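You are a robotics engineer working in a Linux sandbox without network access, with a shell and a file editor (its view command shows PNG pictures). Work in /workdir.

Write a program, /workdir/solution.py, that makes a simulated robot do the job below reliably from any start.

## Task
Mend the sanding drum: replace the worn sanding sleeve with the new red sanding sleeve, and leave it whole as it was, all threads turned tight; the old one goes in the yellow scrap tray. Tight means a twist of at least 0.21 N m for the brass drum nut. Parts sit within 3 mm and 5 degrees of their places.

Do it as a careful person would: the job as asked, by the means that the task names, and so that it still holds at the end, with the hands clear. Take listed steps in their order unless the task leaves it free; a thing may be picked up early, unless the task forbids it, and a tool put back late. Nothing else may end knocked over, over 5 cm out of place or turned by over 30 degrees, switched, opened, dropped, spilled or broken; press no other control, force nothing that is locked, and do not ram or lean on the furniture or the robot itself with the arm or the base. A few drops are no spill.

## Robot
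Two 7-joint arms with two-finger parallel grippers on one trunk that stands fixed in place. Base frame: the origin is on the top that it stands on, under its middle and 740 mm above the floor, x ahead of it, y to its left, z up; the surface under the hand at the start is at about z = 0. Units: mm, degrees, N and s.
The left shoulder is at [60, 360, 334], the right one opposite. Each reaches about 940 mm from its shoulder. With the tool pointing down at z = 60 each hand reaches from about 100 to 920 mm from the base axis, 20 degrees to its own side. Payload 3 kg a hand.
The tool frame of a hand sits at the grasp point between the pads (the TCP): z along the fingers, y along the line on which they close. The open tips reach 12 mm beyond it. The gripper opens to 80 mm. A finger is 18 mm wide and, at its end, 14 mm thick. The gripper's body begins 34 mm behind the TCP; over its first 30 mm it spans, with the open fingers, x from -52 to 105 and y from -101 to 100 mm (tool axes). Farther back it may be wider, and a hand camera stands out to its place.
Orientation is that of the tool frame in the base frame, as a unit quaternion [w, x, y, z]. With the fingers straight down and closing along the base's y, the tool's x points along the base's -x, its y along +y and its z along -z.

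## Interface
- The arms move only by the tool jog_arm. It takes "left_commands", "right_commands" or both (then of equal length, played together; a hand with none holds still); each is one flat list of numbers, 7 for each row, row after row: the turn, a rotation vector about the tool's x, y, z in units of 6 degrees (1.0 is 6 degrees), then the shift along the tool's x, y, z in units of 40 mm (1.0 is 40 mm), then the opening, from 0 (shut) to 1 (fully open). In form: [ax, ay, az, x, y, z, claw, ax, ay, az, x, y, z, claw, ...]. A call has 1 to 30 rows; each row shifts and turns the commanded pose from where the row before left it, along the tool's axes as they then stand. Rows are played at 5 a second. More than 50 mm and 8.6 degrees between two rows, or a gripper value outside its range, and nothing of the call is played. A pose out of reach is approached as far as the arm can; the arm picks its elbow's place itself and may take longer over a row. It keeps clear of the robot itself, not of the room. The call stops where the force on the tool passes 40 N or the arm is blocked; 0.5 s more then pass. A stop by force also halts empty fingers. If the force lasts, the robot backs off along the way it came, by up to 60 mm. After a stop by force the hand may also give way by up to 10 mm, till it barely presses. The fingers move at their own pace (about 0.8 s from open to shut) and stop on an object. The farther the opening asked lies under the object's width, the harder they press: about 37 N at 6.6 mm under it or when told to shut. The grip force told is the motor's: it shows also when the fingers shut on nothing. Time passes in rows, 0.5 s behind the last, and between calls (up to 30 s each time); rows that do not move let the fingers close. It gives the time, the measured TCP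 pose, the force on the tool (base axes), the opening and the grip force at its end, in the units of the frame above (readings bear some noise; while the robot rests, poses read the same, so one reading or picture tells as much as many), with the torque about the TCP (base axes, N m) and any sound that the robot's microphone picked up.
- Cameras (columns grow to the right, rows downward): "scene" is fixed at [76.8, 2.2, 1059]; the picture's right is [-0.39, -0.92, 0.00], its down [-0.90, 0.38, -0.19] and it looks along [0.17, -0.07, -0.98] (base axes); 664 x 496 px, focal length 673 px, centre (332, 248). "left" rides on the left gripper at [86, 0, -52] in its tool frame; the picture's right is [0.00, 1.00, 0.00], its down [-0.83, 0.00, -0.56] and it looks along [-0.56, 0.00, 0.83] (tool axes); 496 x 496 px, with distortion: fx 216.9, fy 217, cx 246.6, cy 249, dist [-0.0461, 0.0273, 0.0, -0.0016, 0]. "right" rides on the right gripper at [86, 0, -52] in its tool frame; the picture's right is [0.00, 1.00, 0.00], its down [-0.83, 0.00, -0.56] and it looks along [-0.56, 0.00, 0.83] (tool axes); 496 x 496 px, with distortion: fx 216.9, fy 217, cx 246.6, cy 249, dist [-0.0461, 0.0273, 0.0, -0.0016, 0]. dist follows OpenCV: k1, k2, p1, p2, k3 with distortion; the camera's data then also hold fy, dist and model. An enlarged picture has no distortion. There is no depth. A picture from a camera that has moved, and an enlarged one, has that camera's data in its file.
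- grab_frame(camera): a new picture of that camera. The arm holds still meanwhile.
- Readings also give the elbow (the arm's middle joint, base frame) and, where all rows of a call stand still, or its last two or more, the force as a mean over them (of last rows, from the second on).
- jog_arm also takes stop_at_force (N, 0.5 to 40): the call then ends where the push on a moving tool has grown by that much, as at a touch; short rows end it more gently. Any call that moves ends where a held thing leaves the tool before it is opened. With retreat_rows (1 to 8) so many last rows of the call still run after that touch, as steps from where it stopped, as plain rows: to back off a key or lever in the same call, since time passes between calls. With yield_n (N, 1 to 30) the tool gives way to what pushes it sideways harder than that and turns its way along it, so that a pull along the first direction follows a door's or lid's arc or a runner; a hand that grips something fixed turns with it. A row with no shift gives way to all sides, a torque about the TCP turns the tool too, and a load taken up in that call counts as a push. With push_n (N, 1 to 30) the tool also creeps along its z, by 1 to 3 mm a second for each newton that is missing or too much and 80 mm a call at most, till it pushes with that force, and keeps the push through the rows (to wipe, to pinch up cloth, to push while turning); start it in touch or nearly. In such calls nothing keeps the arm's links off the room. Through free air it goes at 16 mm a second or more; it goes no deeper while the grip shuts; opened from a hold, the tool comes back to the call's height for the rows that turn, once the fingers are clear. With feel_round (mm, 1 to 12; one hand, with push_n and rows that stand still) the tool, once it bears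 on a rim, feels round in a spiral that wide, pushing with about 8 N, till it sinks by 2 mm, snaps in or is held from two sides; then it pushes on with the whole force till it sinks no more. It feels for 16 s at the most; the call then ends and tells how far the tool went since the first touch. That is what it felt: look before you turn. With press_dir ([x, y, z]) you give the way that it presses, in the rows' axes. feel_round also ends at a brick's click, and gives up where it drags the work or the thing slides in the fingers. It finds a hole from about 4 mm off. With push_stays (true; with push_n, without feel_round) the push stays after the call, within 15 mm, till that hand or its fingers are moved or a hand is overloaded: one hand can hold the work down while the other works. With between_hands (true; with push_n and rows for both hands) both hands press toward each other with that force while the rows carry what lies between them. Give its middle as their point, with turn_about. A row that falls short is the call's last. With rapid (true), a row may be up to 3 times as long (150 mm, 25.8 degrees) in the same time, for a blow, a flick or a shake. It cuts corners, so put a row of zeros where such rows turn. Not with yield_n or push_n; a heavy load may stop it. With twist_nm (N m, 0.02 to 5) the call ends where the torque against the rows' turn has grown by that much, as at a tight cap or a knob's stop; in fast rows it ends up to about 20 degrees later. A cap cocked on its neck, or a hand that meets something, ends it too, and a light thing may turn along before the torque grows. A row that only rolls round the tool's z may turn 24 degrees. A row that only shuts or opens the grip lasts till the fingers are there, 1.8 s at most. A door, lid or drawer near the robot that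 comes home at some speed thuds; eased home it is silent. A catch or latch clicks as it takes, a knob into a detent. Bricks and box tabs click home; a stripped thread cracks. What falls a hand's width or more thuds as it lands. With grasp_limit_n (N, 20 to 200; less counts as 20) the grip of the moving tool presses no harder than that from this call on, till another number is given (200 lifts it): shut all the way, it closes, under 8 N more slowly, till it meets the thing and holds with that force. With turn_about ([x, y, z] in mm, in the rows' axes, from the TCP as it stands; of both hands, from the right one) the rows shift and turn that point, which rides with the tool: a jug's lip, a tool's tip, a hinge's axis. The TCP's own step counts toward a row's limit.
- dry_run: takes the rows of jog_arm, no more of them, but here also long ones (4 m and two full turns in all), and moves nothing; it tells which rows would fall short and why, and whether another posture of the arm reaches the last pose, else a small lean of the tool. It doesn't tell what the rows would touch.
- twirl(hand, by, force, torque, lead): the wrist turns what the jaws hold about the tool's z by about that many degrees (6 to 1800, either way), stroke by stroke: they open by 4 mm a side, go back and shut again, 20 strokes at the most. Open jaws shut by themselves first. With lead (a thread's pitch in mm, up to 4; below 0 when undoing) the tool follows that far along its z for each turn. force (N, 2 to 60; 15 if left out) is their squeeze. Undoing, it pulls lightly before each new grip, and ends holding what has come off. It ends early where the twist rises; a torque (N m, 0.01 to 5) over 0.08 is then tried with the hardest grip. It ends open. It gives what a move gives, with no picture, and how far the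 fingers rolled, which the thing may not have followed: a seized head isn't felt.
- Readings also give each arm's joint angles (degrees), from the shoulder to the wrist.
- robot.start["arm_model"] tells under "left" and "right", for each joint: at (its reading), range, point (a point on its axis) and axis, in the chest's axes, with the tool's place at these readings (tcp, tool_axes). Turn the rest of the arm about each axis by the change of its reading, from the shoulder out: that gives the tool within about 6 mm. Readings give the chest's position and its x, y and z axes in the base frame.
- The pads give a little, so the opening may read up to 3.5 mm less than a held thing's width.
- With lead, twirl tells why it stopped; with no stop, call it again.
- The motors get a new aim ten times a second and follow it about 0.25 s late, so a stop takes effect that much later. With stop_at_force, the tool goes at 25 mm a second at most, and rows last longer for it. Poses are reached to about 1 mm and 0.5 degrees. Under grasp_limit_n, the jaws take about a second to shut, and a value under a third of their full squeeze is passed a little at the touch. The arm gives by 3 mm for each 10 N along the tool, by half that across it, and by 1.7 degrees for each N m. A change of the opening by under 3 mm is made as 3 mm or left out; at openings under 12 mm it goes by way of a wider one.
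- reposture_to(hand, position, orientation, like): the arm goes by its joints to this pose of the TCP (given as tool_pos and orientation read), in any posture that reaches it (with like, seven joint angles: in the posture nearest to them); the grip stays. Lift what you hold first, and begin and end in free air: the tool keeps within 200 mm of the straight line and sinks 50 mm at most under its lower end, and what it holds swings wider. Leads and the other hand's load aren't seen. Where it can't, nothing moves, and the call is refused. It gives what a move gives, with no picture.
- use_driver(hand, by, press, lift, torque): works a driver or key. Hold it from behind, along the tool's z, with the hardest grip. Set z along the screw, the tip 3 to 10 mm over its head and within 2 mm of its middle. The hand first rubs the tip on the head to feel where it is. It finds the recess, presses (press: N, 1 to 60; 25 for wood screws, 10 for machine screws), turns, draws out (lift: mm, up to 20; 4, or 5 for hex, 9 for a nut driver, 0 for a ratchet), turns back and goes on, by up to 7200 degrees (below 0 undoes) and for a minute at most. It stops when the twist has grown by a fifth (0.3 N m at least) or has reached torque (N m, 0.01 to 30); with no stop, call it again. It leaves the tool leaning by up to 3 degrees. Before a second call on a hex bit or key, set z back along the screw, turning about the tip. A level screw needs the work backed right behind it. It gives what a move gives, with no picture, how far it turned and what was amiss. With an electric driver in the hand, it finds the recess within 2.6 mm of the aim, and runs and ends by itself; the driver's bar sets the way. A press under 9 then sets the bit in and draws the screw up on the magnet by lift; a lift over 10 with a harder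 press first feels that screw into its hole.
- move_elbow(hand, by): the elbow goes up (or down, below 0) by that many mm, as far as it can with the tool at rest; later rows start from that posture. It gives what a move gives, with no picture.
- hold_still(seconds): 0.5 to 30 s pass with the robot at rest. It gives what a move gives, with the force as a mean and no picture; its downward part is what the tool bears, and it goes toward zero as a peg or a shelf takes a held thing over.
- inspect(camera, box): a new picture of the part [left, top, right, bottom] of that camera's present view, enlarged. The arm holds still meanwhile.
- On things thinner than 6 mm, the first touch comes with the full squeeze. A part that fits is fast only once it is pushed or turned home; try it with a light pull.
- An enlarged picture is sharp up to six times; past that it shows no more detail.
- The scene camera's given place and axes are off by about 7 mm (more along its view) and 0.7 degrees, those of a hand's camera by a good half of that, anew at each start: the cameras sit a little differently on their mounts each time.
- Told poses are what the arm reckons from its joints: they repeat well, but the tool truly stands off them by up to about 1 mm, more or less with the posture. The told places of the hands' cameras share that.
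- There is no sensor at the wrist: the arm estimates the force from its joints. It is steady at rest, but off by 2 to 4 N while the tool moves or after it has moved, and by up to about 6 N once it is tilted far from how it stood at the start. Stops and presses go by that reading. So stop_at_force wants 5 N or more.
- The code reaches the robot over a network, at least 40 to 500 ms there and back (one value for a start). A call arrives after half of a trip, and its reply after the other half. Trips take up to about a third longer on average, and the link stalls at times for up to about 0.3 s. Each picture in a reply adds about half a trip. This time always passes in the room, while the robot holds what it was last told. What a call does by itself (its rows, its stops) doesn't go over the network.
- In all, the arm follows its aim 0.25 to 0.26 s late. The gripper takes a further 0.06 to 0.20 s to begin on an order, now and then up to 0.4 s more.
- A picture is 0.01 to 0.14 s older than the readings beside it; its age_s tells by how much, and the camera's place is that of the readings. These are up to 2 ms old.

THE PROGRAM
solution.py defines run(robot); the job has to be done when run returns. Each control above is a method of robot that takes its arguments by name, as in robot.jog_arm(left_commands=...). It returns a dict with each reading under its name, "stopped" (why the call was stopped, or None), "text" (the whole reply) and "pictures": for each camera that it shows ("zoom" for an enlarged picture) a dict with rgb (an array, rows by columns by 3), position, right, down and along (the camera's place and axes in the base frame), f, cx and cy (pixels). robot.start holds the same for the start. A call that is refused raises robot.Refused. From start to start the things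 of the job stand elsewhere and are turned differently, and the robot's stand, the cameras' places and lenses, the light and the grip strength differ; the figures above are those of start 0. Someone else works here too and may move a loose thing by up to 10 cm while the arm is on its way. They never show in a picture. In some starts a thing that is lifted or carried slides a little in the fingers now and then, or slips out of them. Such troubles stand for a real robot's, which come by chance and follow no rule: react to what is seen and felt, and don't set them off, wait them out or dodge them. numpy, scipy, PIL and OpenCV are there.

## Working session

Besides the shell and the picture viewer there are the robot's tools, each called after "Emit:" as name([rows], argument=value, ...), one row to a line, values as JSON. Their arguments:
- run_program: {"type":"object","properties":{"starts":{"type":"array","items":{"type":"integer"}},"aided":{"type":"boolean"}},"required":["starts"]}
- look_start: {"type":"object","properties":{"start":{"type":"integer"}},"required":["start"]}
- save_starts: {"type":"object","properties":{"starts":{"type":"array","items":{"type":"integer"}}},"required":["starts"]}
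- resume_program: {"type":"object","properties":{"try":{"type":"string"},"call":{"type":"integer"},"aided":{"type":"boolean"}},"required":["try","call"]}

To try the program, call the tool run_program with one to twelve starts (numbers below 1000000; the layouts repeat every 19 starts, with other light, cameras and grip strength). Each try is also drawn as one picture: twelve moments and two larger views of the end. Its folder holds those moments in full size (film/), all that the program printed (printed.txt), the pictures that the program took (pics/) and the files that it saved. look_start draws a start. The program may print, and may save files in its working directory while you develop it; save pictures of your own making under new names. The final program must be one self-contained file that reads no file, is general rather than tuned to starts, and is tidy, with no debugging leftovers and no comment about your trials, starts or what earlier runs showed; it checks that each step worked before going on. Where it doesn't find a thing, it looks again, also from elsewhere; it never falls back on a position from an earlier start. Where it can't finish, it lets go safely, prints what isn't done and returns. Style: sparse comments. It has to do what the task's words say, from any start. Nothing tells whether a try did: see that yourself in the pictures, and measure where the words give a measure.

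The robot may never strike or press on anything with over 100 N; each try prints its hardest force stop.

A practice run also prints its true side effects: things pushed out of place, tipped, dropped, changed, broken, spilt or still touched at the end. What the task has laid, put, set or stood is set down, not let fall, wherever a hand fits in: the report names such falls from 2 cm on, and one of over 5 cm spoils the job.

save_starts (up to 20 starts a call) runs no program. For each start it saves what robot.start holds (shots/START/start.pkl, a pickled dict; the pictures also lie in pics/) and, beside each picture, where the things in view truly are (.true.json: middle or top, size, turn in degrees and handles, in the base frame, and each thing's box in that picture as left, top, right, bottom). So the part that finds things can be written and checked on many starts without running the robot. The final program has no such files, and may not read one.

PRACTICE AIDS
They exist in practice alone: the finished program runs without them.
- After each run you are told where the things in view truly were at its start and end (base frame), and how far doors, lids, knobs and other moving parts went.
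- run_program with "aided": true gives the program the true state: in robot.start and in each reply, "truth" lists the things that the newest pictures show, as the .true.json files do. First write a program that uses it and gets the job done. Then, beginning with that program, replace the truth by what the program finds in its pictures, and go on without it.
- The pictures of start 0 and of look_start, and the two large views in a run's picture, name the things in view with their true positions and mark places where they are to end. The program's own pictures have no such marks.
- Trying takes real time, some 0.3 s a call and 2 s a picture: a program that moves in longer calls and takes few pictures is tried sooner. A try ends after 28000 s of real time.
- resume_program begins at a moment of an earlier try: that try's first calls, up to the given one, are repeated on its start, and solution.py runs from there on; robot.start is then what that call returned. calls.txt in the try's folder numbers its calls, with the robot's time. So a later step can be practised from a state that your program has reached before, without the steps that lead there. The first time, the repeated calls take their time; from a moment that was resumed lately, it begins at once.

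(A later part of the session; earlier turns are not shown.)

View /workdir/pics/m0.png

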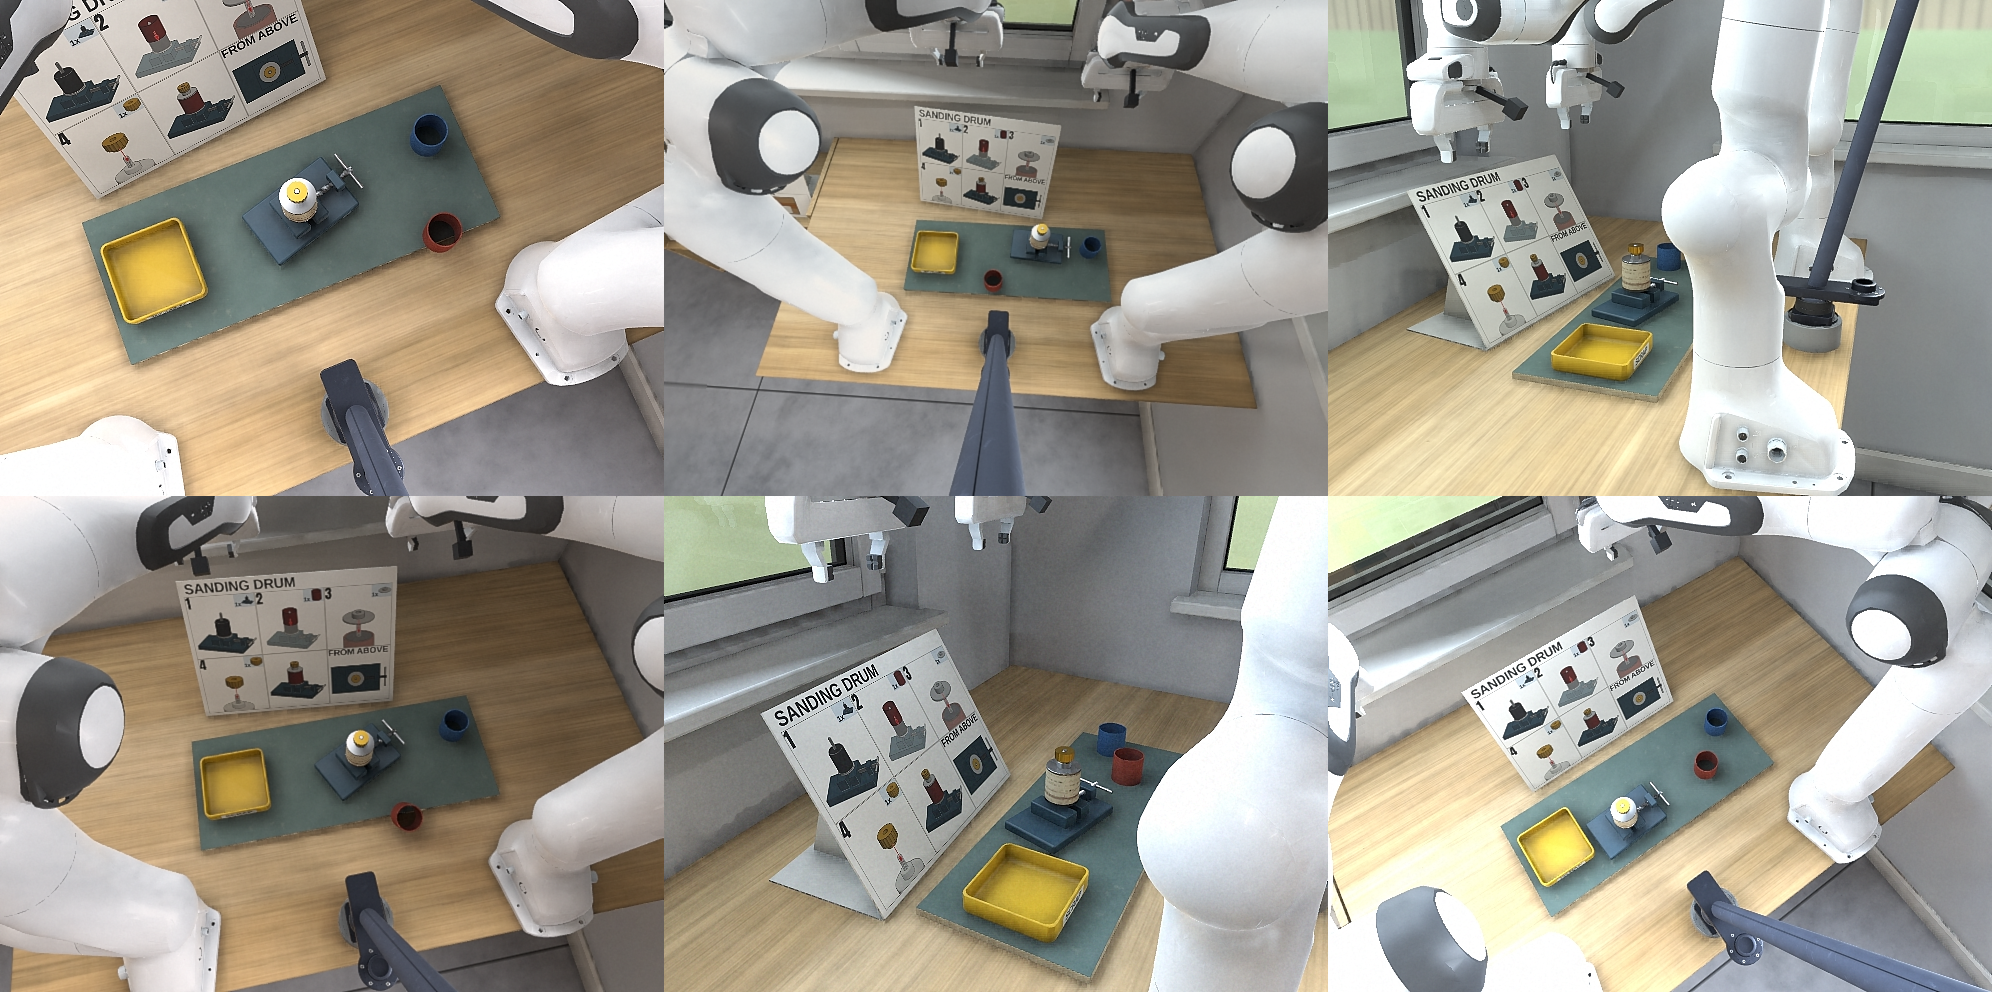

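View /workdir/pics/m6.png

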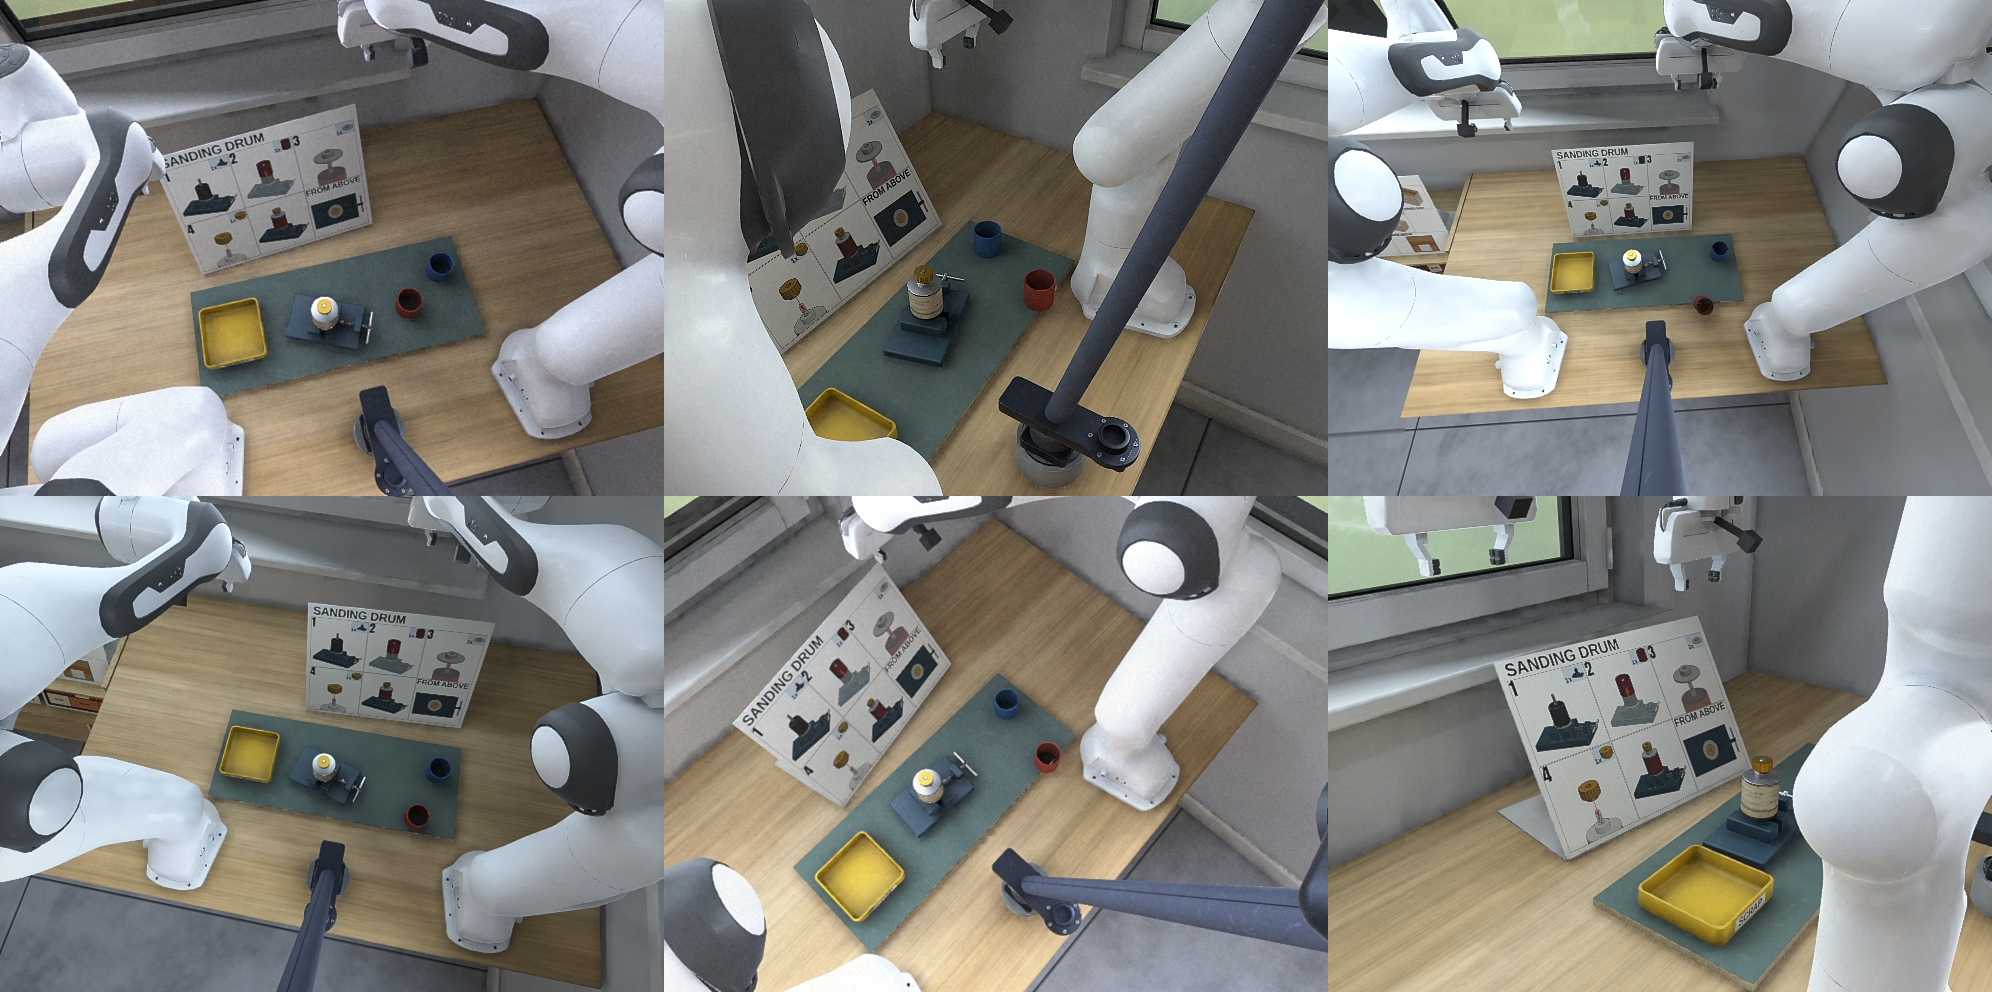

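View /workdir/pics/m12.png

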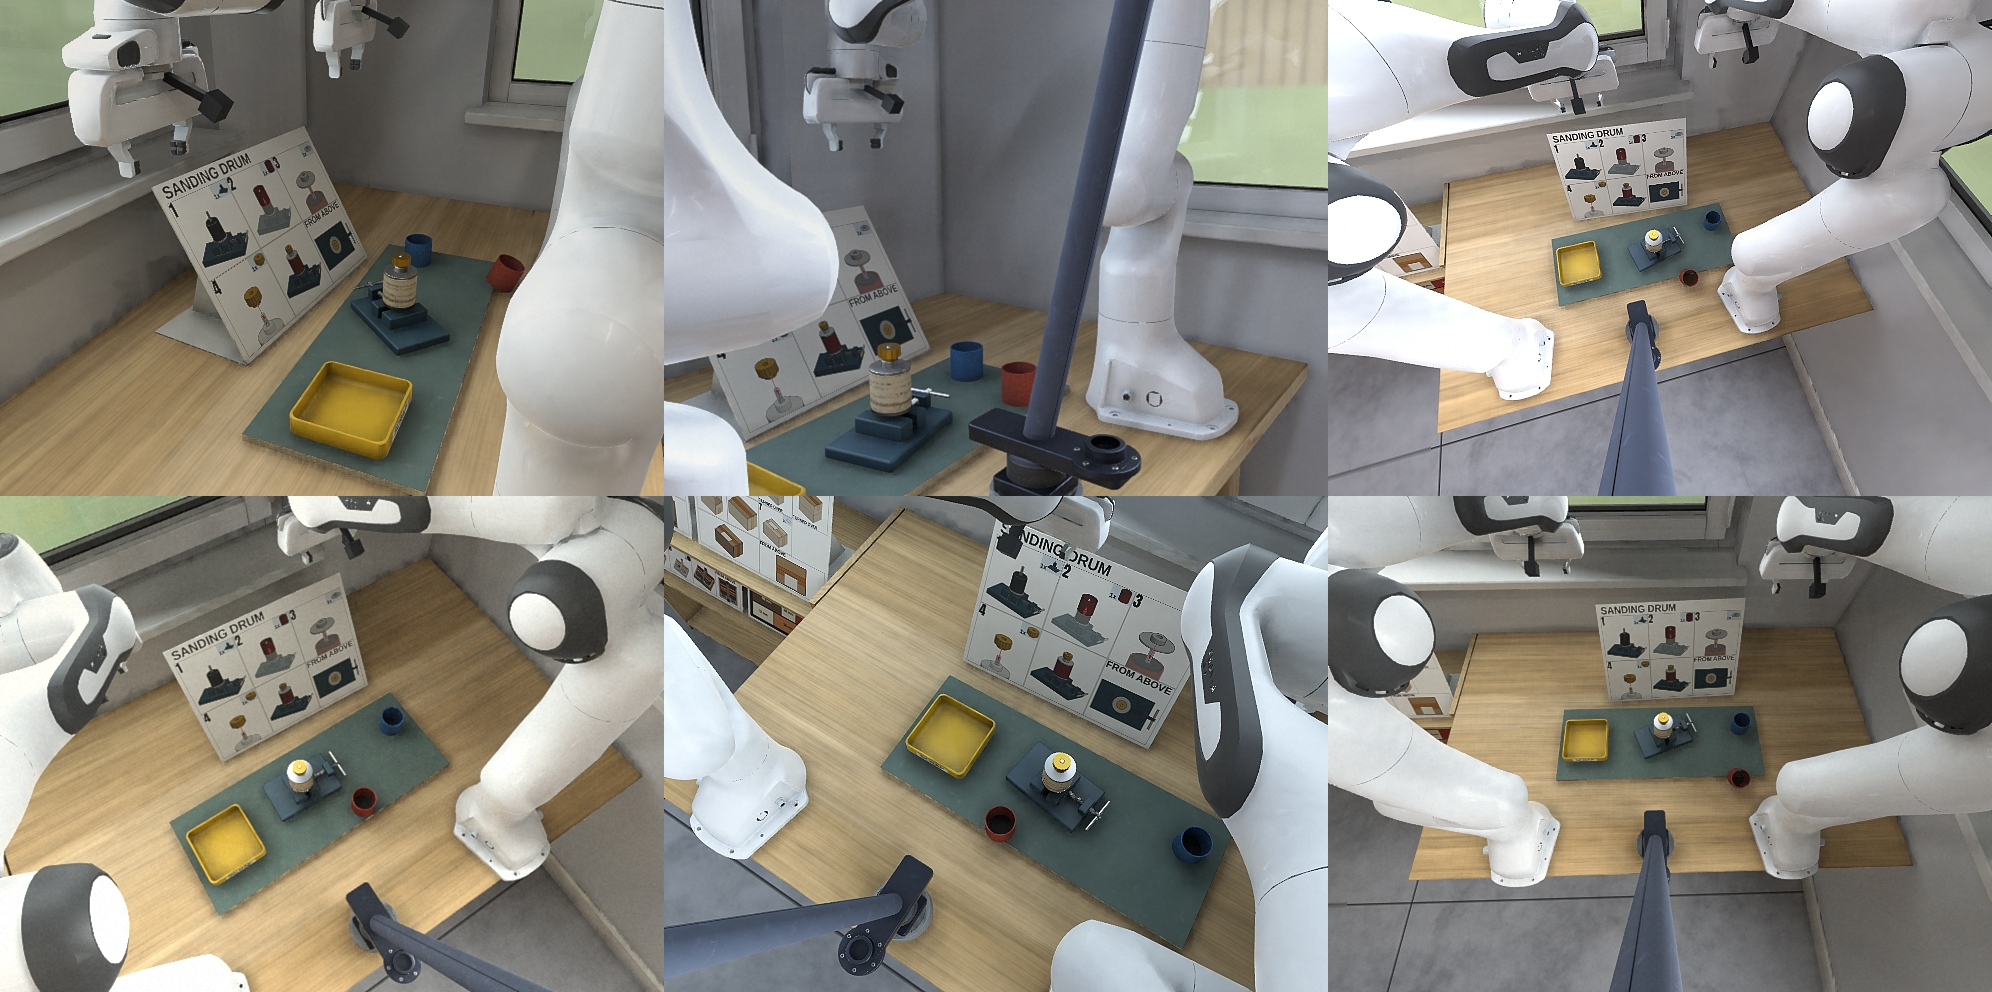

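```bash
cd /workdir; python3 -c "
import pickle,json
for i in range(19):
    s=pickle.load(open(f'shots/{i}/start.pkl','rb'))
    T={}
    for c in ['scene','left','right']:
        for t in json.load(open(f'shots/{i}/pics/000_{c}.true.json'))['things']:
            if 'centre' in t: T[t['name']]=t
    print(i,'L',s['left_tool_pos'],s['left_orientation'],'R',s['right_tool_pos'],s['right_orientation'],s['chest position'], s['arm_model']['left']['point'][0], s['arm_model']['right']['point'][0])
    for n,t in sorted(T.items()): print('     ',n,t['centre'],t['size'],t['yaw'],t['foot_top_z'])
"
```

```text
0 L [575.0, 191.8, 330.3] [0.001, 0.0, 1.0, 0.0] R [480.5, -252.4, 381.1] [-0.001, 0.0, 1.0, 0.0] [-0.1, -0.1, 333.8] [60.0, 360.0, 0.0] [60.0, -360.0, 0.0]
      blue sanding sleeve [350.0, -270.0, 37.0] [54.0, 54.0, 50.0] -90.0 [12.0, 62.0]
      brass drum nut [316.0, -39.0, 131.0] [30.0, 30.0, 17.0] -74.0 [123.0, 140.0]
      drum washer [316.0, -39.0, 117.0] [54.0, 54.0, 12.0] -74.0 [111.0, 123.0]
      new red sanding sleeve [198.0, -227.0, 37.0] [54.0, 54.0, 50.0] 91.0 [12.0, 62.0]
      sanding drum [319.0, -49.0, 77.0] [182.0, 100.0, 129.0] -74.0 [12.0, 141.0]
      sanding drum leaflet [581.0, 60.0, 133.0] [420.0, 193.0, 265.0] -83.0 [0.0, 265.0]
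      worn sanding sleeve [316.0, -39.0, 85.0] [54.0, 54.0, 50.0] -74.0 [60.0, 110.0]
      yellow scrap tray [310.0, 205.0, 27.0] [130.0, 130.0, 30.0] -90.0 [12.0, 42.0]
1 L [598.3, 126.6, 414.2] [0.0, 0.0, 1.0, 0.0] R [589.7, -271.1, 338.4] [0.0, 0.0, 1.0, 0.0] [-0.1, -0.1, 334.0] [60.0, 360.0, 0.0] [60.0, -360.0, 0.0]
      blue sanding sleeve [300.0, -270.0, 37.0] [54.0, 54.0, 50.0] -90.0 [12.0, 62.0]
      brass drum nut [303.0, -109.0, 131.0] [30.0, 30.0, 17.0] -94.0 [123.0, 140.0]
      drum washer [303.0, -109.0, 117.0] [54.0, 54.0, 12.0] -94.0 [111.0, 123.0]
      new red sanding sleeve [175.0, 22.0, 37.0] [54.0, 54.0, 50.0] 28.0 [12.0, 62.0]
      sanding drum [302.0, -120.0, 77.0] [182.0, 100.0, 129.0] -94.0 [12.0, 141.0]
      sanding drum leaflet [530.0, 71.0, 133.0] [420.0, 193.0, 265.0] -97.0 [0.0, 265.0]
      worn sanding sleeve [303.0, -109.0, 85.0] [54.0, 54.0, 50.0] -94.0 [60.0, 110.0]
2 L [537.1, 204.2, 343.3] [0.0, 0.0, 1.0, 0.0] R [538.8, -207.0, 343.5] [0.0, 0.0, 1.0, 0.0] [0.0, -0.2, 333.9] [60.0, 360.0, 0.0] [60.0, -360.0, 0.0]
      blue sanding sleeve [350.0, -270.0, 37.0] [54.0, 54.0, 50.0] -90.0 [12.0, 62.0]
      brass drum nut [335.0, -16.0, 131.0] [30.0, 30.0, 17.0] -104.0 [123.0, 140.0]
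      drum washer [335.0, -16.0, 117.0] [54.0, 54.0, 12.0] -104.0 [111.0, 123.0]
      sanding drum [332.0, -27.0, 77.0] [182.0, 100.0, 129.0] -104.0 [12.0, 141.0]
      sanding drum board [310.0, -20.0, 6.0] [620.0, 240.0, 12.0] -90.0 [0.0, 12.0]
      sanding drum leaflet [580.0, -4.0, 133.0] [420.0, 193.0, 265.0] -99.0 [0.0, 265.0]
      worn sanding sleeve [335.0, -16.0, 85.0] [54.0, 54.0, 50.0] -104.0 [60.0, 110.0]
      yellow scrap tray [310.0, 205.0, 27.0] [130.0, 130.0, 30.0] -90.0 [12.0, 42.0]
3 L [624.6, 169.2, 337.9] [0.001, 0.0, 1.0, -0.001] R [593.5, -245.6, 325.3] [0.001, 0.0, 1.0, 0.0] [-0.1, 0.1, 334.2] [60.0, 360.0, 0.0] [60.0, -360.0, 0.0]
      blue sanding sleeve [350.0, -270.0, 37.0] [54.0, 54.0, 50.0] -90.0 [12.0, 62.0]
      brass drum nut [315.0, -54.0, 131.0] [30.0, 30.0, 17.0] -63.0 [123.0, 140.0]
      drum washer [315.0, -54.0, 117.0] [54.0, 54.0, 12.0] -63.0 [111.0, 123.0]
      new red sanding sleeve [176.0, -122.0, 33.0] [54.0, 54.0, 50.0] -118.0 [-4.0, 71.0]
      sanding drum [320.0, -64.0, 77.0] [182.0, 100.0, 129.0] -63.0 [12.0, 141.0]
      sanding drum leaflet [566.0, 36.0, 133.0] [420.0, 193.0, 265.0] -95.0 [0.0, 265.0]
      worn sanding sleeve [315.0, -54.0, 85.0] [54.0, 54.0, 50.0] -63.0 [60.0, 110.0]
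      yellow scrap tray [310.0, 205.0, 27.0] [130.0, 130.0, 30.0] -90.0 [12.0, 42.0]
4 L [559.2, 206.1, 422.2] [0.001, 0.0, 1.0, 0.0] R [593.9, -216.6, 404.6] [0.0, 0.0, 1.0, 0.0] [0.0, 0.1, 334.1] [60.0, 360.0, 0.0] [60.0, -360.0, 0.0]
      blue sanding sleeve [350.0, -270.0, 37.0] [54.0, 54.0, 50.0] -90.0 [12.0, 62.0]
      brass drum nut [342.0, 12.0, 131.0] [30.0, 30.0, 17.0] -105.0 [123.0, 140.0]
      drum washer [342.0, 12.0, 117.0] [54.0, 54.0, 12.0] -105.0 [111.0, 123.0]
      new red sanding sleeve [289.0, -176.0, 37.0] [54.0, 54.0, 50.0] 132.0 [12.0, 62.0]
      sanding drum [339.0, 1.0, 77.0] [182.0, 100.0, 129.0] -105.0 [12.0, 141.0]
      sanding drum leaflet [567.0, 119.0, 133.0] [420.0, 193.0, 265.0] -86.0 [0.0, 265.0]
      worn sanding sleeve [342.0, 12.0, 85.0] [54.0, 54.0, 50.0] -105.0 [60.0, 110.0]
5 L [577.1, 387.7, 401.2] [0.001, 0.0, 1.0, 0.0] R [609.3, -223.9, 421.3] [-0.001, 0.001, 1.0, 0.0] [0.0, 0.1, 334.0] [60.0, 360.0, 0.0] [60.0, -360.0, 0.0]
      brass drum nut [271.0, 45.0, 131.0] [30.0, 30.0, 17.0] -87.0 [123.0, 140.0]
      drum washer [271.0, 45.0, 117.0] [54.0, 54.0, 12.0] -87.0 [111.0, 123.0]
      new red sanding sleeve [273.0, -181.0, 37.0] [54.0, 54.0, 50.0] -56.0 [12.0, 62.0]
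      sanding drum [272.0, 34.0, 77.0] [182.0, 100.0, 129.0] -87.0 [12.0, 141.0]
      sanding drum leaflet [563.0, -17.0, 133.0] [420.0, 193.0, 265.0] -88.0 [0.0, 265.0]
      worn sanding sleeve [271.0, 45.0, 85.0] [54.0, 54.0, 50.0] -87.0 [60.0, 110.0]
6 L [429.3, 354.1, 379.5] [0.0, 0.001, 1.0, 0.0] R [578.4, -156.8, 423.4] [0.0, 0.0, 1.0, 0.0] [-0.1, 0.1, 333.9] [60.0, 360.0, 0.0] [60.0, -360.0, 0.0]
      brass drum nut [241.0, 54.0, 131.0] [30.0, 30.0, 17.0] -114.0 [123.0, 140.0]
      drum washer [241.0, 54.0, 117.0] [54.0, 54.0, 12.0] -114.0 [111.0, 123.0]
      new red sanding sleeve [236.0, -129.0, 37.0] [54.0, 54.0, 50.0] 110.0 [12.0, 62.0]
      sanding drum [236.0, 44.0, 77.0] [182.0, 100.0, 129.0] -114.0 [12.0, 141.0]
      sanding drum leaflet [533.0, 109.0, 133.0] [420.0, 193.0, 265.0] -85.0 [0.0, 265.0]
      worn sanding sleeve [241.0, 54.0, 85.0] [54.0, 54.0, 50.0] -114.0 [60.0, 110.0]
      yellow scrap tray [260.0, 255.0, 27.0] [130.0, 130.0, 30.0] -90.0 [12.0, 42.0]
7 L [483.6, 38.6, 430.1] [0.0, -0.001, 1.0, 0.0] R [416.3, -404.8, 357.4] [0.0, -0.002, 1.0, 0.0] [-0.0, 0.0, 333.9] [60.0, 360.0, 0.0] [60.0, -360.0, 0.0]
      blue sanding sleeve [300.0, -320.0, 37.0] [54.0, 54.0, 50.0] -90.0 [12.0, 62.0]
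      brass drum nut [283.0, -100.0, 131.0] [30.0, 30.0, 17.0] -74.0 [123.0, 140.0]
      drum washer [283.0, -100.0, 117.0] [54.0, 54.0, 12.0] -74.0 [111.0, 123.0]
      new red sanding sleeve [151.0, -250.0, 37.0] [54.0, 54.0, 50.0] -101.0 [12.0, 62.0]
      sanding drum [286.0, -111.0, 77.0] [182.0, 100.0, 129.0] -74.0 [12.0, 141.0]
      sanding drum leaflet [538.0, -144.0, 133.0] [420.0, 193.0, 265.0] -94.0 [0.0, 265.0]
      worn sanding sleeve [283.0, -100.0, 85.0] [54.0, 54.0, 50.0] -74.0 [60.0, 110.0]
8 L [557.9, 408.4, 351.6] [-0.001, 0.0, 1.0, 0.0] R [584.0, -138.0, 428.3] [0.0, 0.0, 1.0, 0.0] [-0.1, 0.0, 333.9] [60.0, 360.0, 0.0] [60.0, -360.0, 0.0]
      brass drum nut [260.0, 59.0, 131.0] [30.0, 30.0, 17.0] -77.0 [123.0, 140.0]
      drum washer [260.0, 59.0, 117.0] [54.0, 54.0, 12.0] -77.0 [111.0, 123.0]
      new red sanding sleeve [126.0, -147.0, 34.0] [54.0, 54.0, 50.0] 39.0 [-4.0, 71.0]
      sanding drum [262.0, 48.0, 77.0] [182.0, 100.0, 129.0] -77.0 [12.0, 141.0]
      sanding drum leaflet [501.0, 66.0, 133.0] [420.0, 193.0, 265.0] -89.0 [0.0, 265.0]
      worn sanding sleeve [260.0, 59.0, 85.0] [54.0, 54.0, 50.0] -77.0 [60.0, 110.0]
9 L [483.8, 335.8, 391.2] [0.0, 0.001, 1.0, 0.0] R [631.2, -132.9, 430.5] [0.0, 0.001, 1.0, 0.001] [0.2, 0.2, 334.0] [60.0, 360.0, 0.0] [60.0, -360.0, 0.0]
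      brass drum nut [243.0, 55.0, 131.0] [30.0, 30.0, 17.0] -105.0 [123.0, 140.0]
      drum washer [243.0, 55.0, 117.0] [54.0, 54.0, 12.0] -105.0 [111.0, 123.0]
      new red sanding sleeve [176.0, -184.0, 37.0] [54.0, 54.0, 50.0] 21.0 [12.0, 62.0]
      sanding drum [240.0, 45.0, 77.0] [182.0, 100.0, 129.0] -105.0 [12.0, 141.0]
      sanding drum leaflet [524.0, -61.0, 133.0] [420.0, 193.0, 265.0] -87.0 [0.0, 265.0]
      worn sanding sleeve [243.0, 55.0, 85.0] [54.0, 54.0, 50.0] -105.0 [60.0, 110.0]
      yellow scrap tray [259.0, 252.0, 27.0] [130.0, 130.0, 30.0] -90.0 [12.0, 42.0]
10 L [635.1, 237.9, 420.8] [0.001, 0.0, 1.0, 0.0] R [571.1, -267.2, 346.5] [0.0, 0.0, 1.0, 0.0] [-0.2, 0.2, 334.0] [60.0, 360.0, 0.0] [60.0, -360.0, 0.0]
      blue sanding sleeve [300.0, -270.0, 37.0] [54.0, 54.0, 50.0] -90.0 [12.0, 62.0]
      brass drum nut [276.0, -9.0, 131.0] [30.0, 30.0, 17.0] -94.0 [123.0, 140.0]
      drum washer [276.0, -9.0, 117.0] [54.0, 54.0, 12.0] -94.0 [111.0, 123.0]
      new red sanding sleeve [149.0, -235.0, 37.0] [54.0, 54.0, 50.0] -88.0 [12.0, 62.0]
      sanding drum [275.0, -20.0, 77.0] [182.0, 100.0, 129.0] -94.0 [12.0, 141.0]
      sanding drum leaflet [536.0, -49.0, 133.0] [420.0, 193.0, 265.0] -79.0 [0.0, 265.0]
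      worn sanding sleeve [276.0, -9.0, 85.0] [54.0, 54.0, 50.0] -94.0 [60.0, 110.0]
11 L [586.0, 361.0, 427.5] [0.001, 0.0, 1.0, 0.001] R [561.3, -72.7, 347.9] [0.0, 0.0, 1.0, 0.0] [-0.0, 0.2, 333.9] [60.0, 360.0, 0.0] [60.0, -360.0, 0.0]
      blue sanding sleeve [350.0, -220.0, 37.0] [54.0, 54.0, 50.0] -90.0 [12.0, 62.0]
      brass drum nut [337.0, 80.0, 131.0] [30.0, 30.0, 17.0] -86.0 [123.0, 140.0]
      drum washer [337.0, 80.0, 117.0] [54.0, 54.0, 12.0] -86.0 [111.0, 123.0]
      sanding drum [337.0, 69.0, 77.0] [182.0, 100.0, 129.0] -86.0 [12.0, 141.0]
      sanding drum board [310.0, 30.0, 6.0] [620.0, 240.0, 12.0] -90.0 [0.0, 12.0]
      sanding drum leaflet [588.0, 73.0, 133.0] [420.0, 193.0, 265.0] -98.0 [0.0, 265.0]
      worn sanding sleeve [337.0, 80.0, 85.0] [54.0, 54.0, 50.0] -86.0 [60.0, 110.0]
12 L [564.5, 221.6, 346.7] [0.0, -0.001, 1.0, 0.0] R [488.3, -214.6, 396.0] [0.0, 0.0, 1.0, 0.0] [-0.0, -0.0, 334.0] [60.0, 360.0, 0.0] [60.0, -360.0, 0.0]
      blue sanding sleeve [350.0, -270.0, 37.0] [54.0, 54.0, 50.0] -90.0 [12.0, 62.0]
      brass drum nut [320.0, -32.0, 131.0] [30.0, 30.0, 17.0] -42.0 [123.0, 140.0]
      drum washer [320.0, -32.0, 117.0] [54.0, 54.0, 12.0] -42.0 [111.0, 123.0]
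      new red sanding sleeve [174.0, -246.0, 33.0] [54.0, 54.0, 50.0] 67.0 [-3.0, 69.0]
      sanding drum [328.0, -40.0, 77.0] [182.0, 100.0, 129.0] -42.0 [12.0, 141.0]
      sanding drum leaflet [574.0, -66.0, 133.0] [420.0, 193.0, 265.0] -96.0 [0.0, 265.0]
      worn sanding sleeve [320.0, -32.0, 85.0] [54.0, 54.0, 50.0] -42.0 [60.0, 110.0]
      yellow scrap tray [310.0, 205.0, 27.0] [130.0, 130.0, 30.0] -90.0 [12.0, 42.0]
13 L [646.6, 141.9, 339.3] [0.001, 0.002, 1.0, 0.001] R [565.4, -276.1, 385.9] [0.0, 0.0, 1.0, 0.0] [-0.1, 0.0, 334.0] [60.0, 360.0, 0.0] [60.0, -360.0, 0.0]
      blue sanding sleeve [311.0, -265.0, 37.0] [54.0, 54.0, 50.0] -88.0 [12.0, 62.0]
      brass drum nut [251.0, -35.0, 131.0] [30.0, 30.0, 17.0] -77.0 [123.0, 140.0]
      drum washer [251.0, -35.0, 117.0] [54.0, 54.0, 12.0] -77.0 [111.0, 123.0]
      new red sanding sleeve [187.0, -237.0, 37.0] [54.0, 54.0, 50.0] -29.0 [12.0, 62.0]
      sanding drum [253.0, -46.0, 77.0] [182.0, 100.0, 129.0] -77.0 [12.0, 141.0]
      sanding drum leaflet [535.0, -123.0, 133.0] [420.0, 193.0, 265.0] -84.0 [0.0, 265.0]
      worn sanding sleeve [251.0, -35.0, 85.0] [54.0, 54.0, 50.0] -77.0 [60.0, 110.0]
14 L [529.4, 19.6, 389.6] [-0.001, -0.001, 1.0, 0.0] R [569.8, -387.2, 412.3] [0.0, 0.0, 1.0, 0.0] [-0.0, -0.0, 334.1] [60.0, 360.0, 0.0] [60.0, -360.0, 0.0]
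      brass drum nut [251.0, -98.0, 131.0] [30.0, 30.0, 17.0] -77.0 [123.0, 140.0]
      drum washer [251.0, -98.0, 117.0] [54.0, 54.0, 12.0] -77.0 [111.0, 123.0]
      new red sanding sleeve [124.0, -182.0, 33.0] [54.0, 54.0, 50.0] 25.0 [-3.0, 69.0]
      sanding drum [254.0, -109.0, 77.0] [182.0, 100.0, 129.0] -77.0 [12.0, 141.0]
      sanding drum leaflet [515.0, -62.0, 133.0] [420.0, 193.0, 265.0] -95.0 [0.0, 265.0]
      worn sanding sleeve [251.0, -98.0, 85.0] [54.0, 54.0, 50.0] -77.0 [60.0, 110.0]
15 L [586.2, 219.6, 351.8] [0.0, 0.0, 1.0, 0.0] R [630.8, -286.1, 359.3] [0.0, 0.0, 1.0, 0.0] [-0.1, 0.1, 334.1] [60.0, 360.0, 0.0] [60.0, -360.0, 0.0]
      blue sanding sleeve [359.0, -298.0, 37.0] [54.0, 54.0, 50.0] -89.0 [12.0, 62.0]
      brass drum nut [336.0, -32.0, 131.0] [30.0, 30.0, 17.0] -91.0 [123.0, 140.0]
      drum washer [336.0, -32.0, 117.0] [54.0, 54.0, 12.0] -91.0 [111.0, 123.0]
      new red sanding sleeve [225.0, -126.0, 37.0] [54.0, 54.0, 50.0] -121.0 [12.0, 62.0]
      sanding drum [336.0, -43.0, 77.0] [182.0, 100.0, 129.0] -91.0 [12.0, 141.0]
      sanding drum leaflet [590.0, -114.0, 133.0] [420.0, 193.0, 265.0] -91.0 [0.0, 265.0]
      worn sanding sleeve [336.0, -32.0, 85.0] [54.0, 54.0, 50.0] -91.0 [60.0, 110.0]
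      yellow scrap tray [308.0, 176.0, 27.0] [130.0, 130.0, 30.0] -89.0 [12.0, 42.0]
16 L [554.9, 75.3, 330.5] [0.0, 0.0, 1.0, 0.0] R [430.0, -291.0, 383.5] [0.0, 0.0, 1.0, 0.0] [-0.1, -0.1, 334.0] [60.0, 360.0, 0.0] [60.0, -360.0, 0.0]
      blue sanding sleeve [350.0, -370.0, 37.0] [54.0, 54.0, 50.0] -90.0 [12.0, 62.0]
      brass drum nut [328.0, -113.0, 131.0] [30.0, 30.0, 17.0] -100.0 [123.0, 140.0]
      drum washer [328.0, -113.0, 117.0] [54.0, 54.0, 12.0] -100.0 [111.0, 123.0]
      new red sanding sleeve [208.0, -67.0, 37.0] [54.0, 54.0, 50.0] 115.0 [12.0, 62.0]
      sanding drum [326.0, -123.0, 77.0] [182.0, 100.0, 129.0] -100.0 [12.0, 141.0]
      sanding drum board [310.0, -120.0, 6.0] [620.0, 240.0, 12.0] -90.0 [0.0, 12.0]
      sanding drum leaflet [581.0, -17.0, 133.0] [420.0, 193.0, 265.0] -88.0 [0.0, 265.0]
      worn sanding sleeve [328.0, -113.0, 85.0] [54.0, 54.0, 50.0] -100.0 [60.0, 110.0]
      yellow scrap tray [310.0, 105.0, 27.0] [130.0, 130.0, 30.0] -90.0 [12.0, 42.0]
17 L [628.5, 255.2, 360.7] [-0.001, -0.001, 1.0, 0.0] R [555.5, -356.8, 355.5] [0.0, 0.0, 1.0, 0.0] [-0.2, 0.0, 333.9] [60.0, 360.0, 0.0] [60.0, -360.0, 0.0]
      blue sanding sleeve [350.0, -270.0, 37.0] [54.0, 54.0, 50.0] -90.0 [12.0, 62.0]
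      brass drum nut [322.0, -29.0, 131.0] [30.0, 30.0, 17.0] -69.0 [123.0, 140.0]
      drum washer [322.0, -29.0, 117.0] [54.0, 54.0, 12.0] -69.0 [111.0, 123.0]
      new red sanding sleeve [177.0, -243.0, 34.0] [54.0, 54.0, 50.0] -20.0 [-3.0, 70.0]
      sanding drum [326.0, -40.0, 77.0] [182.0, 100.0, 129.0] -69.0 [12.0, 141.0]
      sanding drum leaflet [565.0, -60.0, 133.0] [420.0, 193.0, 265.0] -87.0 [0.0, 265.0]
      worn sanding sleeve [322.0, -29.0, 85.0] [54.0, 54.0, 50.0] -69.0 [60.0, 110.0]
18 L [609.3, 268.0, 404.7] [0.0, 0.0, 1.0, 0.0] R [621.2, -250.8, 393.5] [0.0, 0.0, 1.0, 0.0] [0.0, -0.0, 334.0] [60.0, 360.0, 0.0] [60.0, -360.0, 0.0]
      blue sanding sleeve [350.0, -270.0, 37.0] [54.0, 54.0, 50.0] -90.0 [12.0, 62.0]
      brass drum nut [269.0, 30.0, 131.0] [30.0, 30.0, 17.0] -98.0 [123.0, 140.0]
      drum washer [269.0, 30.0, 117.0] [54.0, 54.0, 12.0] -98.0 [111.0, 123.0]
      new red sanding sleeve [268.0, -159.0, 37.0] [54.0, 54.0, 50.0] -177.0 [12.0, 62.0]
      sanding drum [268.0, 19.0, 77.0] [182.0, 100.0, 129.0] -98.0 [12.0, 141.0]
      sanding drum leaflet [577.0, -96.0, 133.0] [420.0, 193.0, 265.0] -90.0 [0.0, 265.0]
      worn sanding sleeve [269.0, 30.0, 85.0] [54.0, 54.0, 50.0] -98.0 [60.0, 110.0]
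```

```bash
mkdir -p /workdir/dev && cd /workdir && cat > dev/base.py <<'EOF'
import math, pickle
import numpy as np
import cv2
from scipy.spatial.transform import Rotation as Rot

def unit(v):
    v = np.asarray(v, float)
    return v / np.linalg.norm(v)

def down(yaw=0.0):
    return Rot.from_euler('z', yaw, degrees=True).as_matrix() @ np.diag([-1.0, 1.0, -1.0])

def quat(R):
    x, y, z, w = Rot.from_matrix(R).as_quat()
    return [float(w), float(x), float(y), float(z)]

class Arm:
    def __init__(s, robot, side, st):
        s.robot, s.side, s.st = robot, side, st
        s.claw = s.width / 80
    @property
    def p(s): return np.array(s.st[s.side + '_tool_pos'], float)
    @property
    def R(s):
        w, x, y, z = s.st[s.side + '_orientation']
        return Rot.from_quat([x, y, z, w]).as_matrix()
    @property
    def width(s): return s.st[s.side + '_gripper_width']
    @property
    def force(s): return np.array(s.st[s.side + '_force'])
    @property
    def q(s): return s.st[s.side + '_joint angles']
    def call(s, name, **kw):
        r = getattr(s.robot, name)(**kw)
        s.st.update({k: v for k, v in r.items() if k != 'pictures'})
        return r
    def rows(s, p, R=None, claw=None, step=45.0, turn=8.0):
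        p0, R0 = s.p, s.R
        R = R0 if R is None else R
        claw = s.claw if claw is None else claw
        rv = Rot.from_matrix(R0.T @ R).as_rotvec()
        d = np.asarray(p, float) - p0
        n = max(1, math.ceil(np.linalg.norm(d) / step), math.ceil(np.degrees(np.linalg.norm(rv)) / turn))
        out = []
        for i in range(n):
            Ri = R0 @ Rot.from_rotvec(rv * i / n).as_matrix()
            out.append([*(np.degrees(rv) / n / 6), *(Ri.T @ d / n / 40), claw])
        return out
    def jog(s, rows, **kw):
        for i in range(0, len(rows), 30):
            r = s.call('jog_arm', **{s.side + '_commands': [float(v) for row in rows[i:i+30] for v in row]}, **kw)
            if r['stopped']: break
        s.claw = rows[-1][6]
        return r
    def go(s, p, R=None, claw=None, step=45.0, turn=8.0, **kw):
        r = s.jog(s.rows(p, R, claw, step, turn), **kw)
        print(s.side, 'go', np.round(p, 1), '->', s.p, 'rot err', None if R is None else round(np.degrees(Rot.from_matrix(s.R.T @ R).magnitude()), 2), 'q', s.q, 'F', s.force, 'w', s.width, r['stopped'])
        return r
    def grip(s, mm, **kw):
        r = s.jog([[0, 0, 0, 0, 0, 0, mm / 80]], **kw)
        print(s.side, 'grip', mm, s.width, s.st[s.side + '_finger_force'], s.force)
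        return r

def truth(r):
    T = {}
    t = r.get('truth')
    if isinstance(t, dict): t = t.get('things', t)
    for x in t or []:
        if 'centre' in x: T[x['name']] = x
    return T
EOF
cat > dev/e1.py <<'EOF'
def run(robot):
    st = dict(robot.start)
    print(robot.start.get('truth'))
    L, Rr = Arm(robot, 'left', st), Arm(robot, 'right', st)
    T = truth(robot.start)
    c = np.array(T['brass drum nut']['centre'])
    r = Rr.go([c[0], c[1], 330], down(0))
    print(r['text']); print(r.keys(), r['pictures'].keys())
    r = Rr.call('inspect', camera='right', box=[0, 250, 496, 496]); print(r['text'], {k: v for k, v in r['pictures']['zoom'].items() if k != 'rgb'}, r['pictures']['zoom']['rgb'].shape)
    Rr.go([c[0], c[1], 180], down(0))
    r = Rr.call('grab_frame', camera='right'); print(r['text'])
    r = Rr.call('inspect', camera='right', box=[180, 180, 320, 320]); print(r['text'], {k: v for k, v in r['pictures']['zoom'].items() if k != 'rgb'}, r['pictures']['zoom']['rgb'].shape)
    Rr.go([c[0], c[1], 180], down(90))
    r = Rr.call('inspect', camera='right', box=[180, 180, 320, 320])
    Rr.go([c[0]+100, c[1]+50, 300], down(0))
    r = Rr.call('inspect', camera='right', box=[100, 100, 400, 400])
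    r = Rr.call('inspect', camera='scene', box=[240, 140, 370, 270])
    r = Rr.call('inspect', camera='scene', box=[0, 0, 330, 200])
EOF
cat dev/base.py dev/e1.py > solution.py; python3 -c "
import json
for i in [3,8,12,14,17]:
    for t in json.load(open(f'shots/{i}/pics/000_scene.true.json'))['things']:
        if 'red' in t['name']: print(t)
"
```

```text
{'name': 'new red sanding sleeve', 'centre': [176.0, -122.0, 33.0], 'size': [54.0, 54.0, 50.0], 'yaw': -118.0, 'tilt': 22, 'foot_top_z': [-4.0, 71.0], 'box': [391, 306, 423, 336]}
{'name': 'new red sanding sleeve', 'centre': [126.0, -147.0, 34.0], 'size': [54.0, 54.0, 50.0], 'yaw': 39.0, 'tilt': 23, 'foot_top_z': [-4.0, 71.0], 'box': [365, 295, 386, 316]}
{'name': 'new red sanding sleeve', 'centre': [174.0, -246.0, 33.0], 'size': [54.0, 54.0, 50.0], 'yaw': 67.0, 'tilt': 21, 'foot_top_z': [-3.0, 69.0], 'box': [486, 254, 525, 293]}
{'name': 'new red sanding sleeve', 'centre': [124.0, -182.0, 33.0], 'size': [54.0, 54.0, 50.0], 'yaw': 25.0, 'tilt': 20, 'foot_top_z': [-3.0, 69.0], 'box': [351, 269, 371, 286]}
{'name': 'new red sanding sleeve', 'centre': [177.0, -243.0, 34.0], 'size': [54.0, 54.0, 50.0], 'yaw': -20.0, 'tilt': 23, 'foot_top_z': [-3.0, 70.0], 'box': [399, 272, 422, 292]}
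```

Emit:
run_program(starts=[0], aided=true)

```text
start 0: the program ran to its end; ended at 15 s after 11 calls; force stops 0; side effects: none; picture: runs/002_start0/film.png
truly, at the start (base frame, mm): sanding drum middle [319.0, -49.0, 77.0], turned -74.0 degrees; new red sanding sleeve middle [198.0, -227.0, 37.0], turned 91.0 degrees; drum washer middle [316.0, -39.0, 117.0], turned -74.0 degrees; brass drum nut middle [316.0, -39.0, 131.0], turned -74.0 degrees; worn sanding sleeve middle [316.0, -39.0, 85.0], turned -74.0 degrees; yellow scrap tray top [310.0, 205.0, 16.0], turned -90.0 degrees; sanding drum leaflet middle [581.0, 60.0, 133.0], turned -83.0 degrees; blue sanding sleeve middle [350.0, -270.0, 37.0], turned -90.0 degrees; yellow scrap tray middle [310.0, 205.0, 27.0], turned -90.0 degrees
truly, at the end (base frame, mm): sanding drum middle [319.0, -49.0, 77.0], turned -74.0 degrees; new red sanding sleeve middle [198.0, -227.0, 37.0], turned 91.0 degrees; drum washer middle [316.0, -39.0, 117.0], turned -74.0 degrees; brass drum nut middle [316.0, -39.0, 131.0], turned -74.0 degrees; worn sanding sleeve middle [316.0, -39.0, 85.0], turned -74.0 degrees; yellow scrap tray top [310.0, 205.0, 16.0], turned -90.0 degrees; sanding drum leaflet middle [581.0, 60.0, 133.0], turned -83.0 degrees; sanding drum board middle [310.0, -20.0, 6.0], turned -90.0 degrees; yellow scrap tray middle [310.0, 205.0, 27.0], turned -90.0 degrees; blue sanding sleeve middle [350.0, -270.0, 37.0], turned -90.0 degrees
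name': 'yellow scrap tray', 'centre': [310.0, 205.0, 27.0], 'size': [130.0, 130.0, 30.0], 'yaw': -90.0, 'tilt': 0, 'foot_top_z': [12.0, 42.0]}]
right go [316. -39. 330.] -> [315.5 -38.9 329.9] rot err 0.11 q [20.7, -27.1, 28.7, 143.1, 14.2, 61.8, 39.9] F [0.7 1.2 0.1] w 80.0 None
time: 2.3
left_tool_pos: [574.9, 192.0, 330.2]
left_orientation: [0.001, 0.0, 1.0, 0.0]
left_force: [0.1, -0.1, 0.0]
left_moment: [0.01, 0.0, 0.0]
left_gripper_width: 80.0
left_finger_force: 0.0
left_joint angles: [11.8, -0.8, 6.3, 119.9, 0.1, 60.9, 18.0]
left_elbow: [134.0, 335.0, 651.1]
right_tool_pos: [315.5, -38.9, 329.9]
right_orientation: [0.0, 0.0, 1.0, -0.001]
right_force: [0.7, 1.2, 0.1]
right_moment: [-0.03, 0.14, -0.07]
right_gripper_width: 80.0
right_finger_force: 0.1
right_joint angles: [20.7, -27.1, 28.7, 143.1, 14.2, 61.8, 39.9]
right_elbow: [-27.8, -351.0, 648.0]
right joints allow a turn about the tool's z of: [110.0, -310.0]
chest position: [-0.1, -0.1, 333.8]
chest axes: [[1.0, 0.0, 0.0], [0.0, 1.0, 0.0], [0.0, 0.0, 1.0]]
dict_keys(['stopped', 'text', 'time', 'left_tool_pos', 'left_orientation', 'left_force', 'left_moment', 'left_gripper_width', 'left_finger_force', 'left_joint angles', 'left_elbow', 'right_tool_pos', 'right_orientation', 'right_force', 'right_moment', 'right_gripper_width', 'right_finger_force', 'right_joint angles', 'right_elbow', "right joints allow a turn about the tool's z of", 'chest position', 'chest axes', 'truth', 'pictures']) dict_keys([])
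0.99 times; it has an f, cx and cy of its own {'position': array([228.2, -37.9, 382.1]), 'right': array([ 1.3e-03,  1.0e+00, -3.0e-04]), 'down': array([ 0.827 , -0.0009,  0.5622]), 'along': array([ 0.5622, -0.001 , -0.827 ]), 'f': 214.2, 'cx': 245.3, 'cy': 243.2, 'age_s': 0.109} (496, 496, 3)
right go [316. -39. 180.] -> [316.4 -38.4 180.2] rot err 0.16 q [17.5, -9.3, 35.2, 153.3, 9.4, 34.9, 44.6] F [-0.5  1.9  0.6] w 80.0 None
taken
3.51 times; it has an f, cx and cy of its own {'position': array([228.7, -37.7, 232.5]), 'right': array([ 0.0013,  1.    , -0.    ]), 'down': array([ 0.8269, -0.0011,  0.5624]), 'along': array([ 5.624e-01, -8.000e-04, -8.269e-01]), 'f': 761.2, 'cx': 235.3, 'cy': 244.3, 'age_s': 0.087} (496, 496, 3)
right go [316. -39. 180.] -> [316.2 -40.  179.7] rot err 0.44 q [27.5, -8.8, 24.8, 154.0, 6.9, 33.8, -43.9] F [-0.8  2.   0.3] w 80.0 None
right go [416.  11. 300.] -> [415.9  11.1 300.5] rot err 0.56 q [17.1, -4.1, 28.9, 127.6, 1.8, 56.1, 45.0] F [-1.1  0.7 -0.1] w 80.0 None
```

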